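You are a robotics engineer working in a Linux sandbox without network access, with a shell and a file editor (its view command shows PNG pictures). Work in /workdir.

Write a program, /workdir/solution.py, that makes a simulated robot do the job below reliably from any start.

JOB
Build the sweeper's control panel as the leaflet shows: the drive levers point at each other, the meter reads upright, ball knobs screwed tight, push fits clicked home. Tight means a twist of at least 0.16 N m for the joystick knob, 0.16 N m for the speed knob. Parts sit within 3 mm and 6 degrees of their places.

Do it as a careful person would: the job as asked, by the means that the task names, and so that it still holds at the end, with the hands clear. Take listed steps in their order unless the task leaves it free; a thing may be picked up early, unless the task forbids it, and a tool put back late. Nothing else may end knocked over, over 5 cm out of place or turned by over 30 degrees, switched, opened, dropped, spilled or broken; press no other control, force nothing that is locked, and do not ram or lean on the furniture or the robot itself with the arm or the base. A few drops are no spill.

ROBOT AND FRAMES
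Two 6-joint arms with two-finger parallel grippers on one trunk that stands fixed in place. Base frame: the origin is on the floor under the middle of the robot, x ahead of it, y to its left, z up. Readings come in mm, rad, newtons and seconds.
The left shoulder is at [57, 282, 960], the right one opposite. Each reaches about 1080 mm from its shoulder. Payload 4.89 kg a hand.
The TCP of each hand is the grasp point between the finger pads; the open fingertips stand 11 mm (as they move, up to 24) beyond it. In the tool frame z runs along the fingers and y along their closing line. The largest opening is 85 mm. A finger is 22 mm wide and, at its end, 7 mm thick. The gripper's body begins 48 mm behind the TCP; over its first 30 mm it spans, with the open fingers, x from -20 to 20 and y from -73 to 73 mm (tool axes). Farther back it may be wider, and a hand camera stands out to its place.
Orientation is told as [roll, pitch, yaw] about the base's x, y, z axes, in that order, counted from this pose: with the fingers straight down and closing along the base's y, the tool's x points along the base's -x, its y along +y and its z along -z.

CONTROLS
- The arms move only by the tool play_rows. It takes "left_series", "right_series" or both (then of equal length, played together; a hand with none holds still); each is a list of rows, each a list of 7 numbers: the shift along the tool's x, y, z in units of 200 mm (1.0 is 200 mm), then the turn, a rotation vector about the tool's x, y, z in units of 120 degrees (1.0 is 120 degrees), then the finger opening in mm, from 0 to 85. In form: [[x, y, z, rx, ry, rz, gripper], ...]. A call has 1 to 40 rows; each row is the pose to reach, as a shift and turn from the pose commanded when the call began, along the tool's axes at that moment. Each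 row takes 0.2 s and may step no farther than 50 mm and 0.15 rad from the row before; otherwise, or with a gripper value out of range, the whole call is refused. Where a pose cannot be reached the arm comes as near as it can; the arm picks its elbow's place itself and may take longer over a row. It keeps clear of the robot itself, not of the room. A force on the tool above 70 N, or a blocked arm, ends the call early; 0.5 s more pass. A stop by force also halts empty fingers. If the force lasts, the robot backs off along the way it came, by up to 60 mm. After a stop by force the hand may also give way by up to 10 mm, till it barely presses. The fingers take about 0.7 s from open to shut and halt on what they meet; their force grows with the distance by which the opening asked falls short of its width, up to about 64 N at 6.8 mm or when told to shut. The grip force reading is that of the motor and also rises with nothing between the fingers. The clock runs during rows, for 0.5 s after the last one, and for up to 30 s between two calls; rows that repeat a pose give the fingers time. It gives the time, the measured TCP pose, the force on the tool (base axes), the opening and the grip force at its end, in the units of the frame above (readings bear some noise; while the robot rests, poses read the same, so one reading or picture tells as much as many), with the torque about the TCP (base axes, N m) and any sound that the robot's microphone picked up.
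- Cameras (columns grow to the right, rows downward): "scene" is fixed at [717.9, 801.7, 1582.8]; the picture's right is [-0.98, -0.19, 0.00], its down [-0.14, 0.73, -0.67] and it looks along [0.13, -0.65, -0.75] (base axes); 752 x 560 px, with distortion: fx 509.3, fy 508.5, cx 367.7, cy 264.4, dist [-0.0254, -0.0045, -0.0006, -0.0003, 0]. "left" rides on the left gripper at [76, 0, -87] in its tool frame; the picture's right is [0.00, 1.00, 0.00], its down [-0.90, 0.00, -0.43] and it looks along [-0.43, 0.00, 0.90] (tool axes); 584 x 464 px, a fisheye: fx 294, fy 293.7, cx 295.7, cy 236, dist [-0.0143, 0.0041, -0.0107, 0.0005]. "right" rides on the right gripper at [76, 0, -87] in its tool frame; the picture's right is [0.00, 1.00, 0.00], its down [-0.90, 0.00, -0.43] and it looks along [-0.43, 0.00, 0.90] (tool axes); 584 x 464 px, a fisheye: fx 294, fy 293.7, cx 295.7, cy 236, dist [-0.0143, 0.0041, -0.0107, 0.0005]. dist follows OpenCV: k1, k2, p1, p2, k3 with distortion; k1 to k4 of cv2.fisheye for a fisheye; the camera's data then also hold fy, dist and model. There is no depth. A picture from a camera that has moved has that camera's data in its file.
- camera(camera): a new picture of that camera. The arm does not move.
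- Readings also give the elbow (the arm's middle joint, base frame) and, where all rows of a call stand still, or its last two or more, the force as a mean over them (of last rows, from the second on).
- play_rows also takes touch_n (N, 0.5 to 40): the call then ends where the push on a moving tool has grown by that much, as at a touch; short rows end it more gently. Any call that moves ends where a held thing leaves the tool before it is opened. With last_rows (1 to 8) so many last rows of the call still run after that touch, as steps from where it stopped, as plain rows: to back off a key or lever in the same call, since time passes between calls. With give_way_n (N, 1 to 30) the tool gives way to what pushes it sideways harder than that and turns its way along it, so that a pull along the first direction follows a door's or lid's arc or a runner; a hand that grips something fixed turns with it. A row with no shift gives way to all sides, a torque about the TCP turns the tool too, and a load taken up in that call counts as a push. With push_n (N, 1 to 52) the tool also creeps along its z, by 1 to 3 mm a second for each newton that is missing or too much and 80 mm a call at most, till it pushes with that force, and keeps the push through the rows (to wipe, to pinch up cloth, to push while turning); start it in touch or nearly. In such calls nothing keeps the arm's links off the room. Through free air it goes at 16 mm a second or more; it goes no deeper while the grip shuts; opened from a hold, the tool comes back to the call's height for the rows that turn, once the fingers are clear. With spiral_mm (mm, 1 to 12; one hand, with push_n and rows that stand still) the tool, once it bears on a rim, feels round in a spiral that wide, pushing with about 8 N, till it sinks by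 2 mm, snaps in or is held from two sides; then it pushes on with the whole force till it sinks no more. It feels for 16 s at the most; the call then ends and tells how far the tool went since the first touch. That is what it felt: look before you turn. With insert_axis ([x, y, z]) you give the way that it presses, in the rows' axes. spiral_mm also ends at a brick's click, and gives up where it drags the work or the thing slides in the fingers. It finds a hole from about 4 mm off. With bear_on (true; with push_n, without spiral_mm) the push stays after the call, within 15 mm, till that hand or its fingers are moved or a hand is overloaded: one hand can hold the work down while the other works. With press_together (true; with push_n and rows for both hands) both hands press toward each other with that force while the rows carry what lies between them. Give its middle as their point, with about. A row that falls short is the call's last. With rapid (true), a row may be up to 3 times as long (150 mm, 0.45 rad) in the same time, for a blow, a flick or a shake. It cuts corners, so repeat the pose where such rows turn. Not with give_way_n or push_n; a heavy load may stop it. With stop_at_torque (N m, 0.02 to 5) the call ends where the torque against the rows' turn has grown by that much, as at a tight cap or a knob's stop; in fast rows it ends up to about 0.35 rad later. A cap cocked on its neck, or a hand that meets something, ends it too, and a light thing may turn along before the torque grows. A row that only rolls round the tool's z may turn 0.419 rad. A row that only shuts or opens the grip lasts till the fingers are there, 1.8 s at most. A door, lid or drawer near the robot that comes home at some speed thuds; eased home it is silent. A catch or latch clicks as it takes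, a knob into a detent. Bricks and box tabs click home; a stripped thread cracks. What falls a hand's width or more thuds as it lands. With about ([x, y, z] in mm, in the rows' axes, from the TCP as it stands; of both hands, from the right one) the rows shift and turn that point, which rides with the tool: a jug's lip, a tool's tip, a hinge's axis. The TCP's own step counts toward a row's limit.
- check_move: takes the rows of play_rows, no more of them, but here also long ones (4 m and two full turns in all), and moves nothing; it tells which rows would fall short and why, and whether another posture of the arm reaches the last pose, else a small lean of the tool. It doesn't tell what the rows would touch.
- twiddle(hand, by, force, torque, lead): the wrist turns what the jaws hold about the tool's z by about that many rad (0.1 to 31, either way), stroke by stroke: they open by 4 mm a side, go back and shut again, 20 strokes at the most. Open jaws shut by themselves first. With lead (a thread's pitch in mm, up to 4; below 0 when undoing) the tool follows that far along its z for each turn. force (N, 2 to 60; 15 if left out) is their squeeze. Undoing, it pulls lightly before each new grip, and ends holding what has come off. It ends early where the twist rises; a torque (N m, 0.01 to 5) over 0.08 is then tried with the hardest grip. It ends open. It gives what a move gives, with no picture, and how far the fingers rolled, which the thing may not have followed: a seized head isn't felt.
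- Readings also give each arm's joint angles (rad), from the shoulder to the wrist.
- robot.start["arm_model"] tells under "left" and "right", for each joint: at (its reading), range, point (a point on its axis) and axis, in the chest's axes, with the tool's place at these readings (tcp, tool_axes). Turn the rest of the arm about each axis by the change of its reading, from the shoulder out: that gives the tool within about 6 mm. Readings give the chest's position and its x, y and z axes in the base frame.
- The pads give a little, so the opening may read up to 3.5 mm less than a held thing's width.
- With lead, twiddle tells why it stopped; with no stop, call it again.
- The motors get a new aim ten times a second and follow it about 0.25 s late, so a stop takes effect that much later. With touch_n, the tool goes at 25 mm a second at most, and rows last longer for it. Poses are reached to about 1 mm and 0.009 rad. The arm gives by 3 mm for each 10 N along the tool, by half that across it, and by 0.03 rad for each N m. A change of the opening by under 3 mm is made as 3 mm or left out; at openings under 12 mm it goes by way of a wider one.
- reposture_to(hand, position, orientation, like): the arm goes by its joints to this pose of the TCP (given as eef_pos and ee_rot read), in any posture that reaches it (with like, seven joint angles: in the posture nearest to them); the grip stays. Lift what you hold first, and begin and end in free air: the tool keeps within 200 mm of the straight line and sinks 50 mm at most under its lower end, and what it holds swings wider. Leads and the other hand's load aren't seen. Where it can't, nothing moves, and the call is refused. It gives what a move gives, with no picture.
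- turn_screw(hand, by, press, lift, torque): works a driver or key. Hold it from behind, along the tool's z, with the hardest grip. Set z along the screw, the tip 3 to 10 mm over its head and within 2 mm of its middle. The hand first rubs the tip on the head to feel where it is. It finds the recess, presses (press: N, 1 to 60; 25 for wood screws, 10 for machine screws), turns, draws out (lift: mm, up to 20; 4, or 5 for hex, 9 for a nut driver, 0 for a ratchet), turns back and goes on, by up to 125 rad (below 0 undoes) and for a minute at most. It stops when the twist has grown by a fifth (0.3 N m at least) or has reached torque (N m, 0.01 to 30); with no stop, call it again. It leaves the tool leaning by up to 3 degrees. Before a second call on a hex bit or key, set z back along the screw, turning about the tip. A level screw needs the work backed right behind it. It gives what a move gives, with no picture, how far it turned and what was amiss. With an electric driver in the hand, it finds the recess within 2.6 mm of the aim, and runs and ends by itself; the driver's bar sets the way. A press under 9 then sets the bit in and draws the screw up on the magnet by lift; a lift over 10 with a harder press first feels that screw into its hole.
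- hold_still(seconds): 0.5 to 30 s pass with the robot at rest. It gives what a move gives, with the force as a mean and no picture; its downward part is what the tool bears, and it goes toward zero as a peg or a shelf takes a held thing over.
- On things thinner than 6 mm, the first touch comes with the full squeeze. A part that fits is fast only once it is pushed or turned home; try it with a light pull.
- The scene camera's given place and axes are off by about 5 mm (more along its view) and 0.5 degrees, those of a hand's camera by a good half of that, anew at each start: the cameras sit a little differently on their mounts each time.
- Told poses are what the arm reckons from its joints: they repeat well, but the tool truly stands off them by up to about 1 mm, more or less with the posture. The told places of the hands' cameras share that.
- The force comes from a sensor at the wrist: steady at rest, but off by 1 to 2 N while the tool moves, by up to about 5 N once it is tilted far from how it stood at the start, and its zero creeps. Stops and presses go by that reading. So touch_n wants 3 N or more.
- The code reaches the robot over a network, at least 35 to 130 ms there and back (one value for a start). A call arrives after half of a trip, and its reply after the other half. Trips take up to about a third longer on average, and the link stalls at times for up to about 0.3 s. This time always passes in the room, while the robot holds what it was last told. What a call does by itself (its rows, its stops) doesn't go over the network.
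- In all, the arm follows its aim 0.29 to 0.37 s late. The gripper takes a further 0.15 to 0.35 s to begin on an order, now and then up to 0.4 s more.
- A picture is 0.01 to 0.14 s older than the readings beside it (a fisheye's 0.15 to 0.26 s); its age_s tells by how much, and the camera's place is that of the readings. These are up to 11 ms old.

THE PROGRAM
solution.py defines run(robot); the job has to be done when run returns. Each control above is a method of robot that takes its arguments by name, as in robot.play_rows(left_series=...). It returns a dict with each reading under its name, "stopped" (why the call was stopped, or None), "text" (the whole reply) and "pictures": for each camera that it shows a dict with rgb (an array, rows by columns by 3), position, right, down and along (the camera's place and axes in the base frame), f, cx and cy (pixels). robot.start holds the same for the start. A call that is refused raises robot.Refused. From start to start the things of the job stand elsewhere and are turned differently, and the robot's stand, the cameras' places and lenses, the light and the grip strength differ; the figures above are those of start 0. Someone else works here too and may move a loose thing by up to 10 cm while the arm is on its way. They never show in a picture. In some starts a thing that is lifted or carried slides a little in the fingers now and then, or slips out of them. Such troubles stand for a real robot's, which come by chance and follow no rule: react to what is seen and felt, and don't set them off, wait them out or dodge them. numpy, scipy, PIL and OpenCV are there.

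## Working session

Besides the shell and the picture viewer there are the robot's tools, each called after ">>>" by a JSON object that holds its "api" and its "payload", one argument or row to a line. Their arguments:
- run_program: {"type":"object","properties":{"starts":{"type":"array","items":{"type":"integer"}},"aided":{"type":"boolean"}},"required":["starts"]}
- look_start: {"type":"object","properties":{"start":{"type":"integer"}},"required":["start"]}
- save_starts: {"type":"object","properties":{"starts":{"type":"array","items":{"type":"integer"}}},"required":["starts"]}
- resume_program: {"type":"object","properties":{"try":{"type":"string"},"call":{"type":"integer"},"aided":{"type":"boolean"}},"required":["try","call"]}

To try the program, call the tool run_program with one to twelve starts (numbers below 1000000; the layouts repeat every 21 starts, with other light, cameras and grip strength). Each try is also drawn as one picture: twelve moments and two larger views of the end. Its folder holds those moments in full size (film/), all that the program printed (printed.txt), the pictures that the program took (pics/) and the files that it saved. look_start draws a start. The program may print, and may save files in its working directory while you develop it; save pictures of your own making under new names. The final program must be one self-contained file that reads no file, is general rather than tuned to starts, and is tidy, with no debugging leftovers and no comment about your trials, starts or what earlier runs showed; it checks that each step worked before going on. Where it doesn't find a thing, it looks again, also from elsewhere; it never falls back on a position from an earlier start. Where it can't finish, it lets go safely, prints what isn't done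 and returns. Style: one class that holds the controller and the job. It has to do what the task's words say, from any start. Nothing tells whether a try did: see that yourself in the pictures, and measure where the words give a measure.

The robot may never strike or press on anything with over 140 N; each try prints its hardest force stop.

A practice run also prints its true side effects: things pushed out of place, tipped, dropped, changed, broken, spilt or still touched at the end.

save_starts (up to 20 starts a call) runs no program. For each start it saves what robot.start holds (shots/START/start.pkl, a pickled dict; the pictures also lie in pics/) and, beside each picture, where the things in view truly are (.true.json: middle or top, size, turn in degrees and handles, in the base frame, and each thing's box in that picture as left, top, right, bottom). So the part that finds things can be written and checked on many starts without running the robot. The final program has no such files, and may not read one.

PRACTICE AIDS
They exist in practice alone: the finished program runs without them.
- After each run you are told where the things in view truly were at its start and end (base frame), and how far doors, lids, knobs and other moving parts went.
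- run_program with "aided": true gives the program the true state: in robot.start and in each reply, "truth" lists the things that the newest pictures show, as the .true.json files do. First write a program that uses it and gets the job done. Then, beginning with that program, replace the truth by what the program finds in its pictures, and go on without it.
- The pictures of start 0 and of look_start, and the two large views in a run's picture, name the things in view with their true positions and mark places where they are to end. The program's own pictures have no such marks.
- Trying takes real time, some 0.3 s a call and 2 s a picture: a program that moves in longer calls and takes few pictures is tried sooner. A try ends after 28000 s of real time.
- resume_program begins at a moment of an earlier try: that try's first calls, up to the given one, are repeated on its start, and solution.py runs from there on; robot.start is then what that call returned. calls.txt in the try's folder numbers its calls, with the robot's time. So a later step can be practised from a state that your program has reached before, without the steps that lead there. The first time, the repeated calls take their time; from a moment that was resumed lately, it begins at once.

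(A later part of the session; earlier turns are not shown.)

```bash
cd /workdir/dev; cat src/10_head.py src/20_shapes.py src/30_models.py
```

```text
"""Builds the sweeper's control panel in the order of the leaflet.

Lengths are in mm, poses are 4 x 4 matrices. A part's own frame has its origin under its foot, z up and
x along the panel's length once it is fitted. The panel's frame lies in the middle of its top, x to the
robot's right and y away from it.
"""
from functools import lru_cache, partial
from itertools import product
from types import SimpleNamespace as Record

import cv2
import numpy as np
from scipy.ndimage import gaussian_filter1d
from scipy.optimize import least_squares
from scipy.spatial import ConvexHull
from scipy.spatial.transform import Rotation

HANDS = ("left", "right")
SIDE = dict(left=1, right=-1)
OTHER = dict(left="right", right="left")
UP = np.array([0.0, 0.0, 1.0])
FINGERS_DOWN = np.diag([-1.0, 1.0, -1.0])
CAMERA = np.array([76.0, 0.0, -87.0])
BENCH_Z = 750.0
BENCH_CORNERS = (600.0, -700.0), (1380.0, 700.0)
NEAR_X = 605.0, 1060.0
PANEL_Z = 790.0
WALL_Y = -772.0
PICK_SLACK = 16.0
DROP_SLACK = 9.0
KNOB_TWIST = 0.26
TRIES = 10


# ---------------------------------------------------------------- geometry

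def unit(v):
    v = np.asarray(v, float)
    return v / np.maximum(np.linalg.norm(v, axis=-1, keepdims=True), 1e-12)


def normal_to(a, b):
    """The unit vector along the cross product of two vectors."""
    c = np.array([a[1] * b[2] - a[2] * b[1], a[2] * b[0] - a[0] * b[2], a[0] * b[1] - a[1] * b[0]])
    return c / max(np.sqrt(c @ c), 1e-12)


def turn(rotvec):
    return Rotation.from_rotvec(rotvec).as_matrix()


def rotvec_of(R):
    return Rotation.from_matrix(R[:3, :3]).as_rotvec()


def frame(p=(0, 0, 0), R=np.eye(3)):
    T = np.eye(4)
    T[:3, :3], T[:3, 3] = R, p
    return T


def upright(x, y, z, yaw=0.0):
    return frame((x, y, z), turn(UP * yaw))


def inverse(T):
    return frame(-T[:3, :3].T @ T[:3, 3], T[:3, :3].T)


def carry(T, points):
    return np.asarray(points, float) @ T[:3, :3].T + T[:3, 3]


def shifted(T, shift):
    return frame(T[:3, 3] + shift, T[:3, :3])


def spun(T, count):
    """A pose turned about its z to this many even steps."""
    return [T @ upright(0, 0, 0, 2 * np.pi * i / count) for i in range(count)]


def yaw_of(T):
    return np.arctan2(T[1, 0], T[0, 0])


def tilt_of(T):
    return np.degrees(np.arccos(np.clip(T[2, 2], -1, 1)))


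def gap(A, B):
    """Distance (mm) and angle (degrees) between two poses."""
    return np.linalg.norm(A[:3, 3] - B[:3, 3]), np.degrees(np.linalg.norm(rotvec_of(inverse(A) @ B)))


def tool_at(p, yaw=0.0, pitch=0.0, roll=0.0):
    """A tool pose; the angles (degrees) are counted from fingers down, pitch leaning them away from the camera."""
    return frame(p, Rotation.from_euler("yxz", [-pitch, roll, yaw], degrees=True).as_matrix() @ FINGERS_DOWN)


def gazing(point, heading, lean, distance):
    """A tool pose whose camera sees a point beside the fingers, looking at this lean (degrees) from straight down."""
    R = tool_at(point, heading, lean - 10)[:3, :3]
    return frame(point - distance * tool_at(point, heading, lean)[:3, 2] - R @ CAMERA, R)


def backed(T, distance):
    """A tool pose drawn back along its fingers."""
    return shifted(T, -distance * T[:3, 2])


# ---------------------------------------------------------------- shapes, as lists of convex solids

def solid(points, colour):
    hull = ConvexHull(points)
    _, first, face = np.unique(np.round(hull.equations, 3) + 0.0, axis=0, return_index=True, return_inverse=True)
    face = face.ravel()
    edges = [(np.delete(hull.simplices[i], k), (face[i], face[j]))
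             for i, row in enumerate(hull.neighbors) for k, j in enumerate(row) if i < j and face[i] != face[j]]
    points = np.asarray(points, float)
    return Record(points=points[hull.vertices], planes=hull.equations[first], colour=colour,
                  ends=points[np.array([e[0] for e in edges])], sides=np.array([e[1] for e in edges]))


def ring(radius, centre, axis=UP, sides=24):
    first = unit(np.cross([0.0, 1.0, 0.0], axis))
    angle = np.arange(sides)[:, None] * 2 * np.pi / sides
    radius = radius / (1 - (np.pi / sides) ** 2 / 3)
    return centre + radius * (np.cos(angle) * first + np.sin(angle) * np.cross(axis, first))


def lathe(colour, *profile, at=(0, 0)):
    """A convex body of revolution from pairs of height and radius."""
    return solid(np.vstack([ring(r, np.array([*at, z], float)) for z, r in profile]), colour)


def drum(colour, radius, low, high, at=(0, 0)):
    return lathe(colour, (low, radius), (high, radius), at=at)


def block(colour, length, width, low, high, at=(0, 0)):
    return solid([[at[0] + a * length / 2, at[1] + b * width / 2, z]
                  for a in (-1, 1) for b in (-1, 1) for z in (low, high)], colour)


def cushion(colour, length, width, low, high, rim):
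    """A block whose edges are taken off by rim."""
    return solid(np.vstack([block(colour, length - 2 * a, width - 2 * b, low + c, high - c).points
                            for a, b, c in rim * (1 - np.eye(3))]), colour)


def ball(colour, radius, middle):
    heights = middle - radius * np.cos(np.linspace(np.arccos(middle / radius), np.pi - 0.1, 13))
    return lathe(colour, *[(z, 1.004 * np.sqrt(radius ** 2 - (z - middle) ** 2)) for z in heights])


def tube(stations):
    """A black tube in the x-z plane through stations of x, z, heading (degrees from upright) and radius."""
    rings = [ring(r, np.array([x, 0.0, z]), np.array([np.sin(np.radians(a)), 0.0, np.cos(np.radians(a))]), 12)
             for x, z, a, r in stations]
    return [solid(np.vstack(pair), "black") for pair in zip(rings, rings[1:])]


def bend(x, z, size, radius, first):
    return [(x - size * np.cos(np.radians(a)), z + size * np.sin(np.radians(a)), a, radius)
            for a in first + np.array([0, 30, 60, 90])]


def hoop(span, height, size, radius):
    """A black handle on two bare pegs."""
    half, peg = span / 2, 29
    return tube([(-half, peg, 0, radius), *bend(size - half, height - size, size, radius, 0),
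                 *bend(half - size, height - size, size, radius, 90), (half, peg, 180, radius)]) + [
        drum("mirror", radius - 0.3, 0, peg, (x, 0)) for x in (-half, half)]


def square_ring(colour, length, width, wall_x, wall_y, low, high, at=(0, 0)):
    return [piece for s in (-1, 1) for piece in (
        block(colour, wall_x, width, low, high, (at[0] + s * (length - wall_x) / 2, at[1])),
        block(colour, length, wall_y, low, high, (at[0], at[1] + s * (width - wall_y) / 2)))]


def shape(*solids):
    starts = np.cumsum([0] + [len(s.planes) for s in solids])
    points, ends = np.vstack([s.points for s in solids]), np.vstack([s.ends for s in solids])
    middle = (points.min(0) + points.max(0)) / 2
    chance = np.random.default_rng(0)
    inside = [chance.dirichlet(np.full(len(s.points), 2 / len(s.points)), 400 // len(solids)) @ s.points for s in solids]
    skin = np.vstack([np.linspace(a, b, int(np.linalg.norm(b - a) / 8) + 2) for a, b in ends])
    return Record(solids=solids, points=points, ends=ends, samples=np.vstack(inside), floor=-np.inf, boxes=(),
                  skin=skin[np.unique(np.round(skin / 7), axis=0, return_index=True)[1]],
                  planes=np.vstack([s.planes for s in solids]), starts=starts[:-1],
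                  sides=np.vstack([s.sides + start for s, start in zip(solids, starts)]),
                  owner=np.concatenate([np.full(len(s.ends), i) for i, s in enumerate(solids)]),
                  colours=np.array([s.colour for s in solids] + [""]), faces=np.diff(starts),
                  middle=middle, low=points.min(0), high=points.max(0), size=np.ptp(points, axis=0).max())


def sunk(body, depth):
    """A shape whose lower end is hidden."""
    return Record(**{**vars(body), "floor": depth})


def among(body, boxes):
    """A shape that these (shape, pose) pairs may hide."""
    return Record(**{**vars(body), "boxes": boxes})


def shining(body):
    """A shape whose mirroring faces count as seen."""
    return Record(**{**vars(body), "colours": np.where(body.colours == "mirror", "metal", body.colours)})


def lit(normals, sight, up):
    """Whether mirroring faces show the room above to an eye in this direction, and not the bench."""
    return 2 * (sight @ normals.T) * (up @ normals.T) - (sight * up).sum(-1, keepdims=True) > 0.05


def patches(body, count=180):
    """Points spread evenly over a shape's surface, with their normals and colours."""
    hulls = [ConvexHull(piece.points) for piece in body.solids]
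    corners = np.vstack([hull.points[hull.simplices] for hull in hulls])
    normals = np.vstack([hull.equations[:, :3] for hull in hulls])
    colours = np.repeat(body.colours[:-1], [len(hull.simplices) for hull in hulls])
    area = np.linalg.norm(np.cross(corners[:, 1] - corners[:, 0], corners[:, 2] - corners[:, 0]), axis=1)
    chance = np.random.default_rng(0)
    face = chance.choice(len(area), 30 * count, p=area / area.sum())
    points = np.einsum("nk,nki->ni", chance.dirichlet(np.ones(3), len(face)), corners[face])
    away, chosen = np.where(distance_to(body, points + 0.03 * normals[face]) > 0, np.inf, 0), []
    while len(chosen) < count:
        chosen.append(away.argmax())
        away = np.minimum(away, np.linalg.norm(points - points[chosen[-1]], axis=1))
    return Record(points=points[chosen], normals=normals[face[chosen]], colours=colours[face[chosen]])


def lying(down, middle, height=0.0):
    """The pose that turns a direction of a shape downward, with its middle at this height over the origin."""
    R = Rotation.align_vectors([-UP], [down])[0].as_matrix()
    return frame(height * UP - R @ middle, R)


def lies(body):
    """The different ways in which a shape rests on level ground, the lowest first."""
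    faces, found = ConvexHull(body.points).equations, {}
    centres = np.average([piece.points.mean(0) for piece in body.solids], axis=0,
                         weights=[ConvexHull(piece.points).volume for piece in body.solids]) + [1.5 * UP, -1.5 * UP]
    for *down, offset in sorted(faces, key=lambda face: -face @ (*centres.mean(0), 1)):
        down = np.array(down)
        feet = centres - np.outer(centres @ down + offset + 0.4, down)
        if (feet @ faces[:, :3].T + faces[:, 3]).max(1).min() < 0:
            height = -(down @ body.middle + offset)
            key = round(height / 4), round(3 * down[2]), round(down[1] * body.middle[0] / 60)
            found.setdefault(key, lying(down, body.middle, height))
    return list(found.values())


def group(members):
    """One shape made of several (shape, pose) pairs."""
    return shape(*[solid(carry(T, piece.points), piece.colour) for body, T in members for piece in body.solids])


def first_hit(body, eye, rays):
    """For each ray the solid that it meets first (-1 for none), and how far away."""
    slope = (rays @ body.planes[:, :3].T).astype(np.float32)
    slope[np.abs(slope) < 1e-9] = 1e-9
    where = -(body.planes[:, :3] @ eye + body.planes[:, 3]).astype(np.float32) / slope
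    enter = np.maximum.reduceat(np.where(slope < 0, where, -np.inf), body.starts, axis=1)
    leave = np.minimum.reduceat(np.where(slope > 0, where, np.inf), body.starts, axis=1)
    enter[(enter > leave) | (enter < 0)] = np.inf
    nearest = enter.min(1)
    return np.where(np.isfinite(nearest), enter.argmin(1), -1), nearest


def distance_to(body, points):
    """How far the points are from a shape, at the least; below zero inside it."""
    heights = points @ body.planes[:, :3].T + body.planes[:, 3]
    return np.maximum.reduceat(heights, body.starts, axis=1).min(1)


def fingertip(opening):
    """How far the fingertips stand beyond the TCP."""
    return np.sqrt(57.1 ** 2 - (opening / 2 - 4.9) ** 2) - 32.3


def gripper_hulls(opening):
    """Point sets in the tool's frame whose hulls cover the gripper as its camera sees it."""
    tip, half = fingertip(opening), opening / 2

    def slab(x, low, high, z, side):
        return [[a * x, side * y, z] for a in (-1, 1) for y in (low, high)]

    hulls = [np.array(slab(16, -30, 30, -48, 1) + slab(38, -30, 30, -84, 1))]
    for s in (-1, 1):
        hulls.append(np.array(slab(11, half, half + 7.5, tip, s) + slab(11, half, half + 15, tip - 38, s)))
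        hulls.append(np.array(slab(14, half + 3, half + 33, tip - 38, s) + slab(20, half + 1, half + 33, tip - 52, s)
                              + slab(20, 8 + half / 4, 68, tip - 78, s)))
    return hulls


def chain(start, end, radius, last_radius=None):
    """Spheres (x, y, z, radius) along a line."""
    count = int(np.linalg.norm(np.subtract(end, start)) / (1.2 * radius)) + 2
    return np.linspace([*start, radius], [*end, last_radius or radius], count)


@lru_cache
def gripper_spheres(opening):
    """Spheres in the tool's frame that fill the gripper and its camera; the finger pads come second."""
    tip, half, swing = fingertip(opening), opening / 2, 0.8 * (1 - opening / 85)
    joint = 30.6 + 31.7 * np.cos(swing - 0.12), -83 + 31.7 * np.sin(swing - 0.12)
    body = [chain((0, 0, -88), (0, 0, -200), 39), chain((80, -12, -102), (80, 12, -102), 30),
            chain((45, 0, -115), (55, 0, -115), 22), chain((-38, -10, -102), (-38, 10, -102), 22)]
    pads = []
    for s in (-1, 1):
        pads += [chain((x, s * (half + 3.7), tip - 6), (x, s * (half + 6), tip - 33), 3.7, 6) for x in (-7.3, 0, 7.3)]
        for x in (-6, 6):
            corners = [(x, s * (half + 10), tip - 32), (x, s * (half + 25), tip - 51), (x, s * joint[0], joint[1]),
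                       (x, s * 30, -83)]
            body += [chain(a, b, 8) for a, b in zip(corners, corners[1:])]
            body.append(chain((2 * x, s * (half + 8), tip - 45), (2 * x, s * 13, -77), 7))
    return np.vstack(body), np.vstack(pads)


def clearance(spheres, things):
    """The least room between spheres and (shape, pose) pairs, the bench or the wall, counted up to 30 mm."""
    least = min(30.0, (spheres[:, 1:3] - spheres[:, 3:] - (WALL_Y, BENCH_Z)).min())
    for body, T in things:
        local = (spheres[:, :3] - T[:3, 3]) @ T[:3, :3]
        outside = np.maximum(body.low - local, local - body.high).clip(0)
        bound = np.linalg.norm(outside, axis=1) - spheres[:, 3]
        near = bound < max(least, 0)
        if near.any():
            least = min(least, np.maximum(distance_to(body, local[near]) - spheres[near, 3],
                                          np.where(outside[near].any(1), bound[near], -np.inf)).min())
    return least


def as_spheres(points, radius=0.0):
    return np.column_stack([points, np.full(len(points), radius)])


def placed(T, spheres):
    return np.column_stack([carry(T, spheres[:, :3]), spheres[:, 3]])
# ---------------------------------------------------------------- the things of the job

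# For each colour the least and the most of its tints, and their slack.
COLOURS = {name: np.array(bounds, np.float32) for name, bounds in dict(
    black=((-4, -0.025, -0.025), (-1.05, 0.025, 0.025), (0.3, 0.04, 0.04)),
    bore=((-4, -0.03, -0.03), (-2.3, 0.03, 0.03), (0.3, 0.05, 0.05)),
    hole=((-4, -0.02, -0.02), (-0.7, 0.04, 0.04), (0.3, 0.05, 0.05)),
    slot=((-4, -0.02, -0.02), (-0.7, 0.04, 0.04), (0.3, 0.05, 0.05)),
    grey=((-0.3, -0.01, -0.01), (0.3, 0.01, 0.01), (0.4, 0.025, 0.025)),
    label=((0.3, -0.01, -0.01), (0.9, 0.01, 0.01), (0.15, 0.03, 0.03)),
    steel=((-0.8, -0.01, -0.01), (-0.25, 0.015, 0.02), (0.2, 0.03, 0.03)),
    metal=((-0.8, -0.015, -0.015), (0.9, 0.02, 0.028), (0.3, 0.022, 0.022)),
    slate=((-0.75, -0.025, -0.035), (-0.2, 0, -0.008), (0.25, 0.02, 0.02)),
    shade=((-1.6, -0.025, -0.035), (-0.2, 0.02, 0.02), (0.25, 0.02, 0.02)),
    white=((-0.1, -0.012, -0.012), (0.8, 0.015, 0.015), (0.3, 0.025, 0.025)),
    display=((0.1, -0.05, -0.01), (1.0, 0, 0.03), (0.3, 0.03, 0.03)),
    green=((-1.5, -0.6, 0.02), (0.6, -0.1, 0.4), (0.4, 0.04, 0.06)),
    blue=((-1.5, -0.25, -0.5), (0.4, 0, -0.09), (0.4, 0.06, 0.04)),
    red=((-1.8, 0.22, -0.08), (0.3, 0.8, 0.04), (0.4, 0.06, 0.04)),
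    orange=((-1.4, 0.18, 0.09), (0.4, 0.45, 0.26), (0.4, 0.05, 0.03)),
    yellow=((-1.2, 0, 0.19), (0.6, 0.13, 0.55), (0.4, 0.05, 0.05)),
    brass=((-0.9, 0.025, 0.08), (-0.25, 0.06, 0.19), (0.4, 0.025, 0.03)),
    wood=((-0.9, 0.045, 0.045), (0.4, 0.11, 0.13), (0.4, 0.025, 0.025))).items()}
UNSEEN = ("mirror",)
FAINT = ("metal", "white", "slate", "shade", "display", "brass")

SHAPES = dict(
    light=shape(block("black", 22, 38, 0, 22), block("black", 26.2, 44, 22, 31.2), block("green", 18.8, 34.4, 31.2, 35.3)),
    meter=shape(drum("black", 25.8, 0, 24), drum("black", 29.1, 24, 33.2), block("display", 38.6, 22.2, 33.2, 33.5),
                block("red", 8, 4, 33.2, 33.4, (0, 22))),
    horn=shape(drum("black", 10.7, 0, 18), drum("mirror", 14, 18, 27), drum("blue", 10.4, 27, 31.2)),
    lock=shape(drum("mirror", 11.8, 0, 22), drum("mirror", 15.5, 22, 30.8), drum("metal", 15.5, 30.8, 31),
               block("slot", 7.6, 2.6, 31, 31.1)),
    outlet=shape(drum("black", 13.8, 0, 8), drum("mirror", 13.9, 8, 22), drum("black", 17.2, 22, 30),
                 drum("bore", 10.6, 30, 30.1)),
    key=shape(block("brass", 7.2, 2, 0, 15.5), cushion("orange", 23.7, 7.6, 15.5, 41.5, 1.8)),
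    cover=shape(drum("shade", 9.5, 0, 9), drum("slate", 15, 9, 19)),
    boot=shape(lathe("black", (0, 26.9), (7.2, 26.9), (11, 19)), lathe("black", (11, 19), (16.3, 22.8), (20, 14.5)),
               lathe("black", (20, 14.5), (24.8, 17.8), (29.5, 11)), lathe("black", (29.5, 11), (37.6, 8.6))),
    seal=shape(*square_ring("black", 41.8, 57.6, 7.3, 9.3, 0, 10.5)),
    speed=shape(ball("white", 14.7, 12.5)),
    joystick=shape(ball("black", 16.8, 15.2)),
    brake=shape(block("red", 25, 16, 0, 20), cushion("red", 45, 16.5, 20, 34.2, 2.5)),
    broom=shape(drum("yellow", 10, 0, 14), drum("yellow", 15.7, 14, 23.5)),
    lever=shape(block("mirror", 16, 16, 0, 39.5),
                *tube([(0, 39.5, 0, 10.3), *bend(32.4, 89.8, 32.4, 10.3, 0), (130, 122.2, 90, 10.3)]),
                lathe("black", (134, 7.4), (143, 13.2), (150.5, 14.9), (158.5, 13.2), (166.4, 7.4), at=(115, 0))),
    rest=shape(*hoop(104, 99.7, 31.2, 9.4)),
    bar=shape(*hoop(270, 118.7, 30.8, 10.3)))

HOLES = [(-240, 75, 26.4), (-170, 85, 11.3), (100, 85, 11.3), (-170, -85, 11.3), (100, -85, 11.3), (148, -85, 10),
         (252, -85, 10), (-105, -42, 14.4), (-35, -42, 12.4), (35, -42, 11.4)]
PANEL_TOP = shape(block("grey", 570, 240, -40, 0), block("label", 160, 40, 0, 0.05, (-35, 45)),
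                  block("hole", 23.4, 39, 0, 0.05, (-245, -5)), *[drum("hole", r, 0, 0.05, (x, y)) for x, y, r in HOLES])
PANEL_BOX = shape(PANEL_TOP.solids[0])
PANEL_STEMS = shape(*[block("steel", 26, 38.5, 0, 5, (x, 0)) for x in (-170, 100)],
                    lathe("steel", (0, 13), (3, 13), (8, 6), at=(200, -10)), drum("steel", 5, 8, 84, (200, -10)),
                    drum("steel", 4, 84, 98, (200, -10)), drum("steel", 3.8, 0, 38, (165, 85)),
                    drum("steel", 3, 38, 52, (165, 85)), drum("steel", 3.2, 0, 30, (240, 85)),
                    block("steel", 14, 3.5, 0, 44, (-245, -90)))


def holds(point, widths, depth, floor=-np.inf, pitches=(0, 4, 8, 12, 16, 20), rolls=(0,), cost=0.0):
    """Ways to grip a part at a point, as tool poses in its frame.

    widths tells the part's width for each yaw of the tool. The fingertips go up to depth beyond the point, but
    not below the floor.
    """
    found = []
    for (yaw, width), pitch, roll in product(widths.items(), {*pitches, *(-p for p in pitches)}, rolls):
        lean = np.radians(pitch)
        beyond = min(depth, (point[2] - floor - 11 * abs(np.sin(lean))) / np.cos(lean))
        if beyond > 1.5:
            found.append(Record(pose=backed(tool_at(point, yaw, pitch, roll), fingertip(width) - beyond), width=width,
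                                point=point,
                                cost=cost + abs(pitch) * (1 if pitch > 0 else 1.3) + abs(roll) / 3))
    return found


def all_round(width):
    return dict.fromkeys(range(0, 360, 15), width)


def across(width, yaw=0):
    return {yaw: width, yaw + 180: width}


def thumbs(point, openings):
    """Ways to press on a part with the fingertips; openings tells their opening for each yaw of the tool."""
    return [Record(pose=backed(tool_at(point, yaw, pitch), fingertip(opening)), width=opening, cost=abs(pitch))
            for (yaw, opening), pitch in product(openings.items(), (0, 4, -4, 8, -8, 12, -12, 18, -18, 25, -25))]


def flats(z, length, width):
    """Where a block can be pinched, as point, width, and a direction along (True) or across which the fingers close."""
    return [((0, 0, z), length, (1, 0, 0), True), ((0, 0, z), width, (0, 1, 0), True)]


def rounds(*levels):
    """The same for pairs of height and diameter of a round part."""
    return [((0, 0, z), width, (0, 0, 1), False) for z, width in levels]


def endwise(height):
    """The same for a part's two ends."""
    return [((0, 0, height / 2), height, (0, 0, 1), True)]


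def globe(x, z, width):
    return [((x, 0, z), width, (0, 0, 0), False)]


PINCHES = dict(
    light=flats(26.6, 26.2, 44) + flats(11, 22, 38) + endwise(35.3),
    meter=rounds((28.6, 58), (12, 51.6)) + endwise(33.2),
    horn=rounds((22.5, 28), (9, 21.4)) + endwise(31.2),
    lock=rounds((26.5, 31), (11, 23.6)) + endwise(31),
    outlet=rounds((26, 34), (11, 27.6)) + endwise(30),
    key=flats(31, 23.7, 7.6) + [((0, y, 29), 23.7, (1, 0, 0), True) for y in (-1.9, 1.9)] + endwise(41.5),
    cover=rounds((14, 30), (4.5, 19)) + endwise(19),
    boot=rounds((4, 54), (16, 45), (25, 35)) + endwise(37.6),
    seal=flats(5, 41.8, 57.6) + endwise(10.5),
    speed=globe(0, 12.5, 29),
    joystick=globe(0, 15.2, 34),
    brake=flats(27, 45, 16) + flats(10, 25, 16) + endwise(34.2),
    broom=rounds((19, 31), (7, 20)) + endwise(23.5),
    lever=rounds((84, 20), (68, 20), (51, 20)) + flats(25, 16, 16) + globe(115, 150.5, 30)
    + [((x, 0, 122.2), 20, (1, 0, 0), False) for x in (45, 65, 85)],
    rest=[((0, 0, 99.7), 18, (1, 0, 0), False)] + [((x, 0, z), 18, (0, 0, 1), False) for x in (-52, 52) for z in (58, 38, 16)],
    bar=[((x, 0, 118.7), 20, (1, 0, 0), False) for x in (0, -30, 30, -60, 60, -90, 90)]
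    + [((x, 0, z), 20, (0, 0, 1), False) for x in (-135, 135) for z in (70, 42)])


def kind(name, level, grips, presses=(), fold=0, foot=0.0, hidden=0.0, soft=False):
    """A kind of part.

    level is the height of its outline as seen from above, fold in how many ways it fits (0 for any), foot how
    high over the bench it is supplied, and hidden how much of it is then out of sight.
    """
    return Record(name=name, body=SHAPES[name], level=level, holds=grips, pinches=PINCHES[name], presses=presses,
                  fold=fold, foot=foot, hidden=hidden, soft=soft, large=name in ("lever", "rest", "bar"),
                  ball=name in ("speed", "joystick"))


STEEP = (0, 5, 10, 15, 20, 25, 30, 35, 40, 45)
KINDS = {k.name: k for k in [
    kind("light", 33, holds((0, 0, 30), across(26, 90), 9, 23.3) + holds((0, 0, 30), across(44), 9, 23.3, cost=3),
         thumbs((0, 0, 35.3), across(0, 90) | across(0)), 2),
    kind("meter", 33, holds((0, 0, 32), all_round(58), 10, 25.5), thumbs((0, 0, 33.2), all_round(40)), 1),
    kind("horn", 31, holds((0, 0, 26), all_round(28), 9, 19.3), thumbs((0, 0, 31.2), all_round(0))),
    kind("lock", 31, holds((0, 0, 30), all_round(31), 9, 23.5), thumbs((0, 0, 31), all_round(12)), 2),
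    kind("outlet", 28, holds((0, 0, 29), all_round(34), 9, 23.5), thumbs((0, 0, 30), all_round(20))),
    kind("key", 32, holds((0, 0, 31), across(7.6), 12, 18, STEEP), thumbs((0, 0, 41.5), across(0, 90)), 2, 4, 15),
    kind("cover", 17, holds((0, 0, 18), all_round(30), 9, 10.3), thumbs((0, 0, 19), all_round(12))),
    kind("boot", 10, holds((0, 0, 4.5), all_round(54), 6, 1.5, (0, 4)), soft=True),
    kind("seal", 8, [hold for x in (-17.2, 17.2) for hold in holds((x, 0, 9), across(7.3, 90), 9, 3, (0, 4, 8))], fold=2),
    kind("speed", 12.5, holds((0, 0, 12.5), all_round(29), 8, 1.5, (0, 2, 4, 6, 8, 12))),
    kind("joystick", 15, holds((0, 0, 15), all_round(34), 9, 1.5, (0, 2, 4, 6, 8, 12))),
    kind("brake", 30, holds((0, 0, 27), across(16), 12, 5, STEEP) + holds((0, 0, 27), across(45, 90), 9, 5, STEEP, cost=12),
         thumbs((0, 0, 34.2), across(14, 90)), 2),
    kind("broom", 21, holds((0, 0, 19), all_round(31), 10, 3, STEEP[:6]), thumbs((0, 0, 23.5), all_round(12))),
    kind("lever", 120, holds((0, 0, 84), all_round(20), 14, 40, STEEP + (55, 65))
         + holds((1, 0, 98), across(20), 16, 40, STEEP, (-10, 0, 10), 4)
         + holds((6, 0, 109), across(20), 16, 40, STEEP, (-20, -10, 0, 10, 20), 10), (), 1, 2.3, 38),
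    kind("rest", 97, holds((0, 0, 99.7), across(18), 16, pitches=(0, 10, 20), rolls=range(-70, 71, 5)),
         thumbs((0, 0, 109), across(14, 90)), 2, 6, 35),
    kind("bar", 118, [hold for x in (0, -25, 25, -50, 50, -75, 75) for depth in (16, 10) for hold in
                      holds((x, 0, 118.7), across(20), depth, pitches=(0, 10, 20), rolls=range(-70, 71, 5),
                            cost=abs(x) / 5 + 16 - depth)], thumbs((0, 0, 129), across(14, 90)), 2, 6, 28)]}

# What stands in each rack, and the rack itself.
SAGGED = frame(R=turn([0, np.radians(2), 0]))
RACKS = dict(
    left=Record(members=[*((KINDS["lever"], upright(0, y, 2.3) @ SAGGED) for y in (0, 60)),
                         (KINDS["rest"], upright(70.5, 120, 6))], body=shape(block("wood", 200, 174, 0, 40, (70, 60)))),
    right=Record(members=[(KINDS["bar"], upright(0, y, 6)) for y in (0, 70)],
                 body=shape(block("wood", 320, 130, 0, 32, (0, 35)))))
KEY_BLOCK = shape(block("wood", 50, 50, 0, 18))


def place(pose, depth=0.0, free=0.0, rest=0.0, final=False, cost=0.0):
    """Where a part is to be put, for good or for the time being; see step."""
    return Record(pose=pose, depth=depth, free=free, rest=rest, final=final, cost=cost)


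def new_part(kind_of, pose, rack=None):
    """A part as it is supplied; shunned lists tool poses that failed on it.

    Its state is ready, held, fitted, unsure (about there, but to be looked at again) or lost.
    """
    return Record(kind=kind_of, pose=pose, slot=pose, rack=rack, state="ready", step=None, shunned=[], setbacks=0)


def in_slot(part):
    """Whether a part stands as it was supplied."""
    return part.state != "lost" and max(gap(part.pose, part.slot)) < 8


def step(name, kind_name, fastening, x, y, z, depth, yaw=0.0, free=0.0):
    """A part's place on the panel; depth is the way from its first touch to its seat.

    free is the end of that way, which it slides by itself, and rest how far short of its seat the hand leaves
    off lowering it.
    """
    return Record(name=name, kind=KINDS[kind_name], fastening=fastening, place=upright(x, y, z, np.radians(yaw)),
                  depth=depth, free=free, rest=free + dict(click=1.4, screw=6.5, plain=0.0)[fastening])


LEAFLET = [
    step("light switch", "light", "click", -245, -5, -22, 22),
    step("meter", "meter", "click", -240, 75, -24, 24),
    step("horn button", "horn", "click", 35, -42, -18, 18),
    step("key switch", "lock", "click", -35, -42, -22, 22),
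    step("power outlet", "outlet", "click", -105, -42, -22, 22),
    step("ignition key", "key", "click", -35, -42, -6, 15),
    step("outlet cover", "cover", "click", -105, -42, 0, 9),
    step("joystick boot", "boot", "plain", 200, -10, 0, 98, free=42),
    step("left seal", "seal", "plain", -170, 0, 0, 7, free=3.5),
    step("right seal", "seal", "plain", 100, 0, 0, 7, free=3.5),
    step("speed knob", "speed", "screw", 165, 85, 40, 12),
    step("joystick knob", "joystick", "screw", 200, -10, 86, 12),
    step("brake handle", "brake", "click", -245, -90, 26, 18),
    step("broom knob", "broom", "click", 240, 85, 18, 12),
    step("right drive lever", "lever", "plain", 100, 0, -31, 38, 180),
    step("left drive lever", "lever", "plain", -170, 0, -31, 38),
    step("hand rest", "rest", "click", 200, -85, -28, 28),
    step("back grab bar", "bar", "click", -35, 85, -27, 27),
    step("front grab bar", "bar", "click", -35, -85, -27, 27)]
REVIEW_AFTER = "broom knob", "front grab bar"

# Viewpoints, as x, y toward the hand's side, z, yaw and pitch.
RACK_LOOKS = dict(left=[[(980, 440, 1020, 0, 20), (850, 430, 990)], [(900, 300, 1050, 20, 25), (880, 580, 1050, -15, 25)]],
                  right=[[(980, 230, 1000, 0, 30), (940, 430, 960, 0, 10)], [(900, 100, 1030, 0, 35), (900, 350, 1050, 0, 30)]])
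SEARCH_SPOTS = [(x, y, 775) for x in (710, 940) for y in (-520, -260, 0, 260, 520)] + [(1130, -420, 775), (1050, 620, 775)]
FREE_SPOTS = [(x, y, BENCH_Z) for x in (680, 740, 800, 860) for y in range(-520, 521, 40)]
CLOSE_LOOKS = dict(count=4, leans=(35, 45, 55, 25), distances=(170, 210, 260, 320))
RACK_ROUND = dict(leans=(20, 30, 40), distances=(330, 390, 450))
BENCH_LOOKS = dict(left=[(740, 400, 920)], right=[(820, 500, 920), (740, 380, 920)])
```

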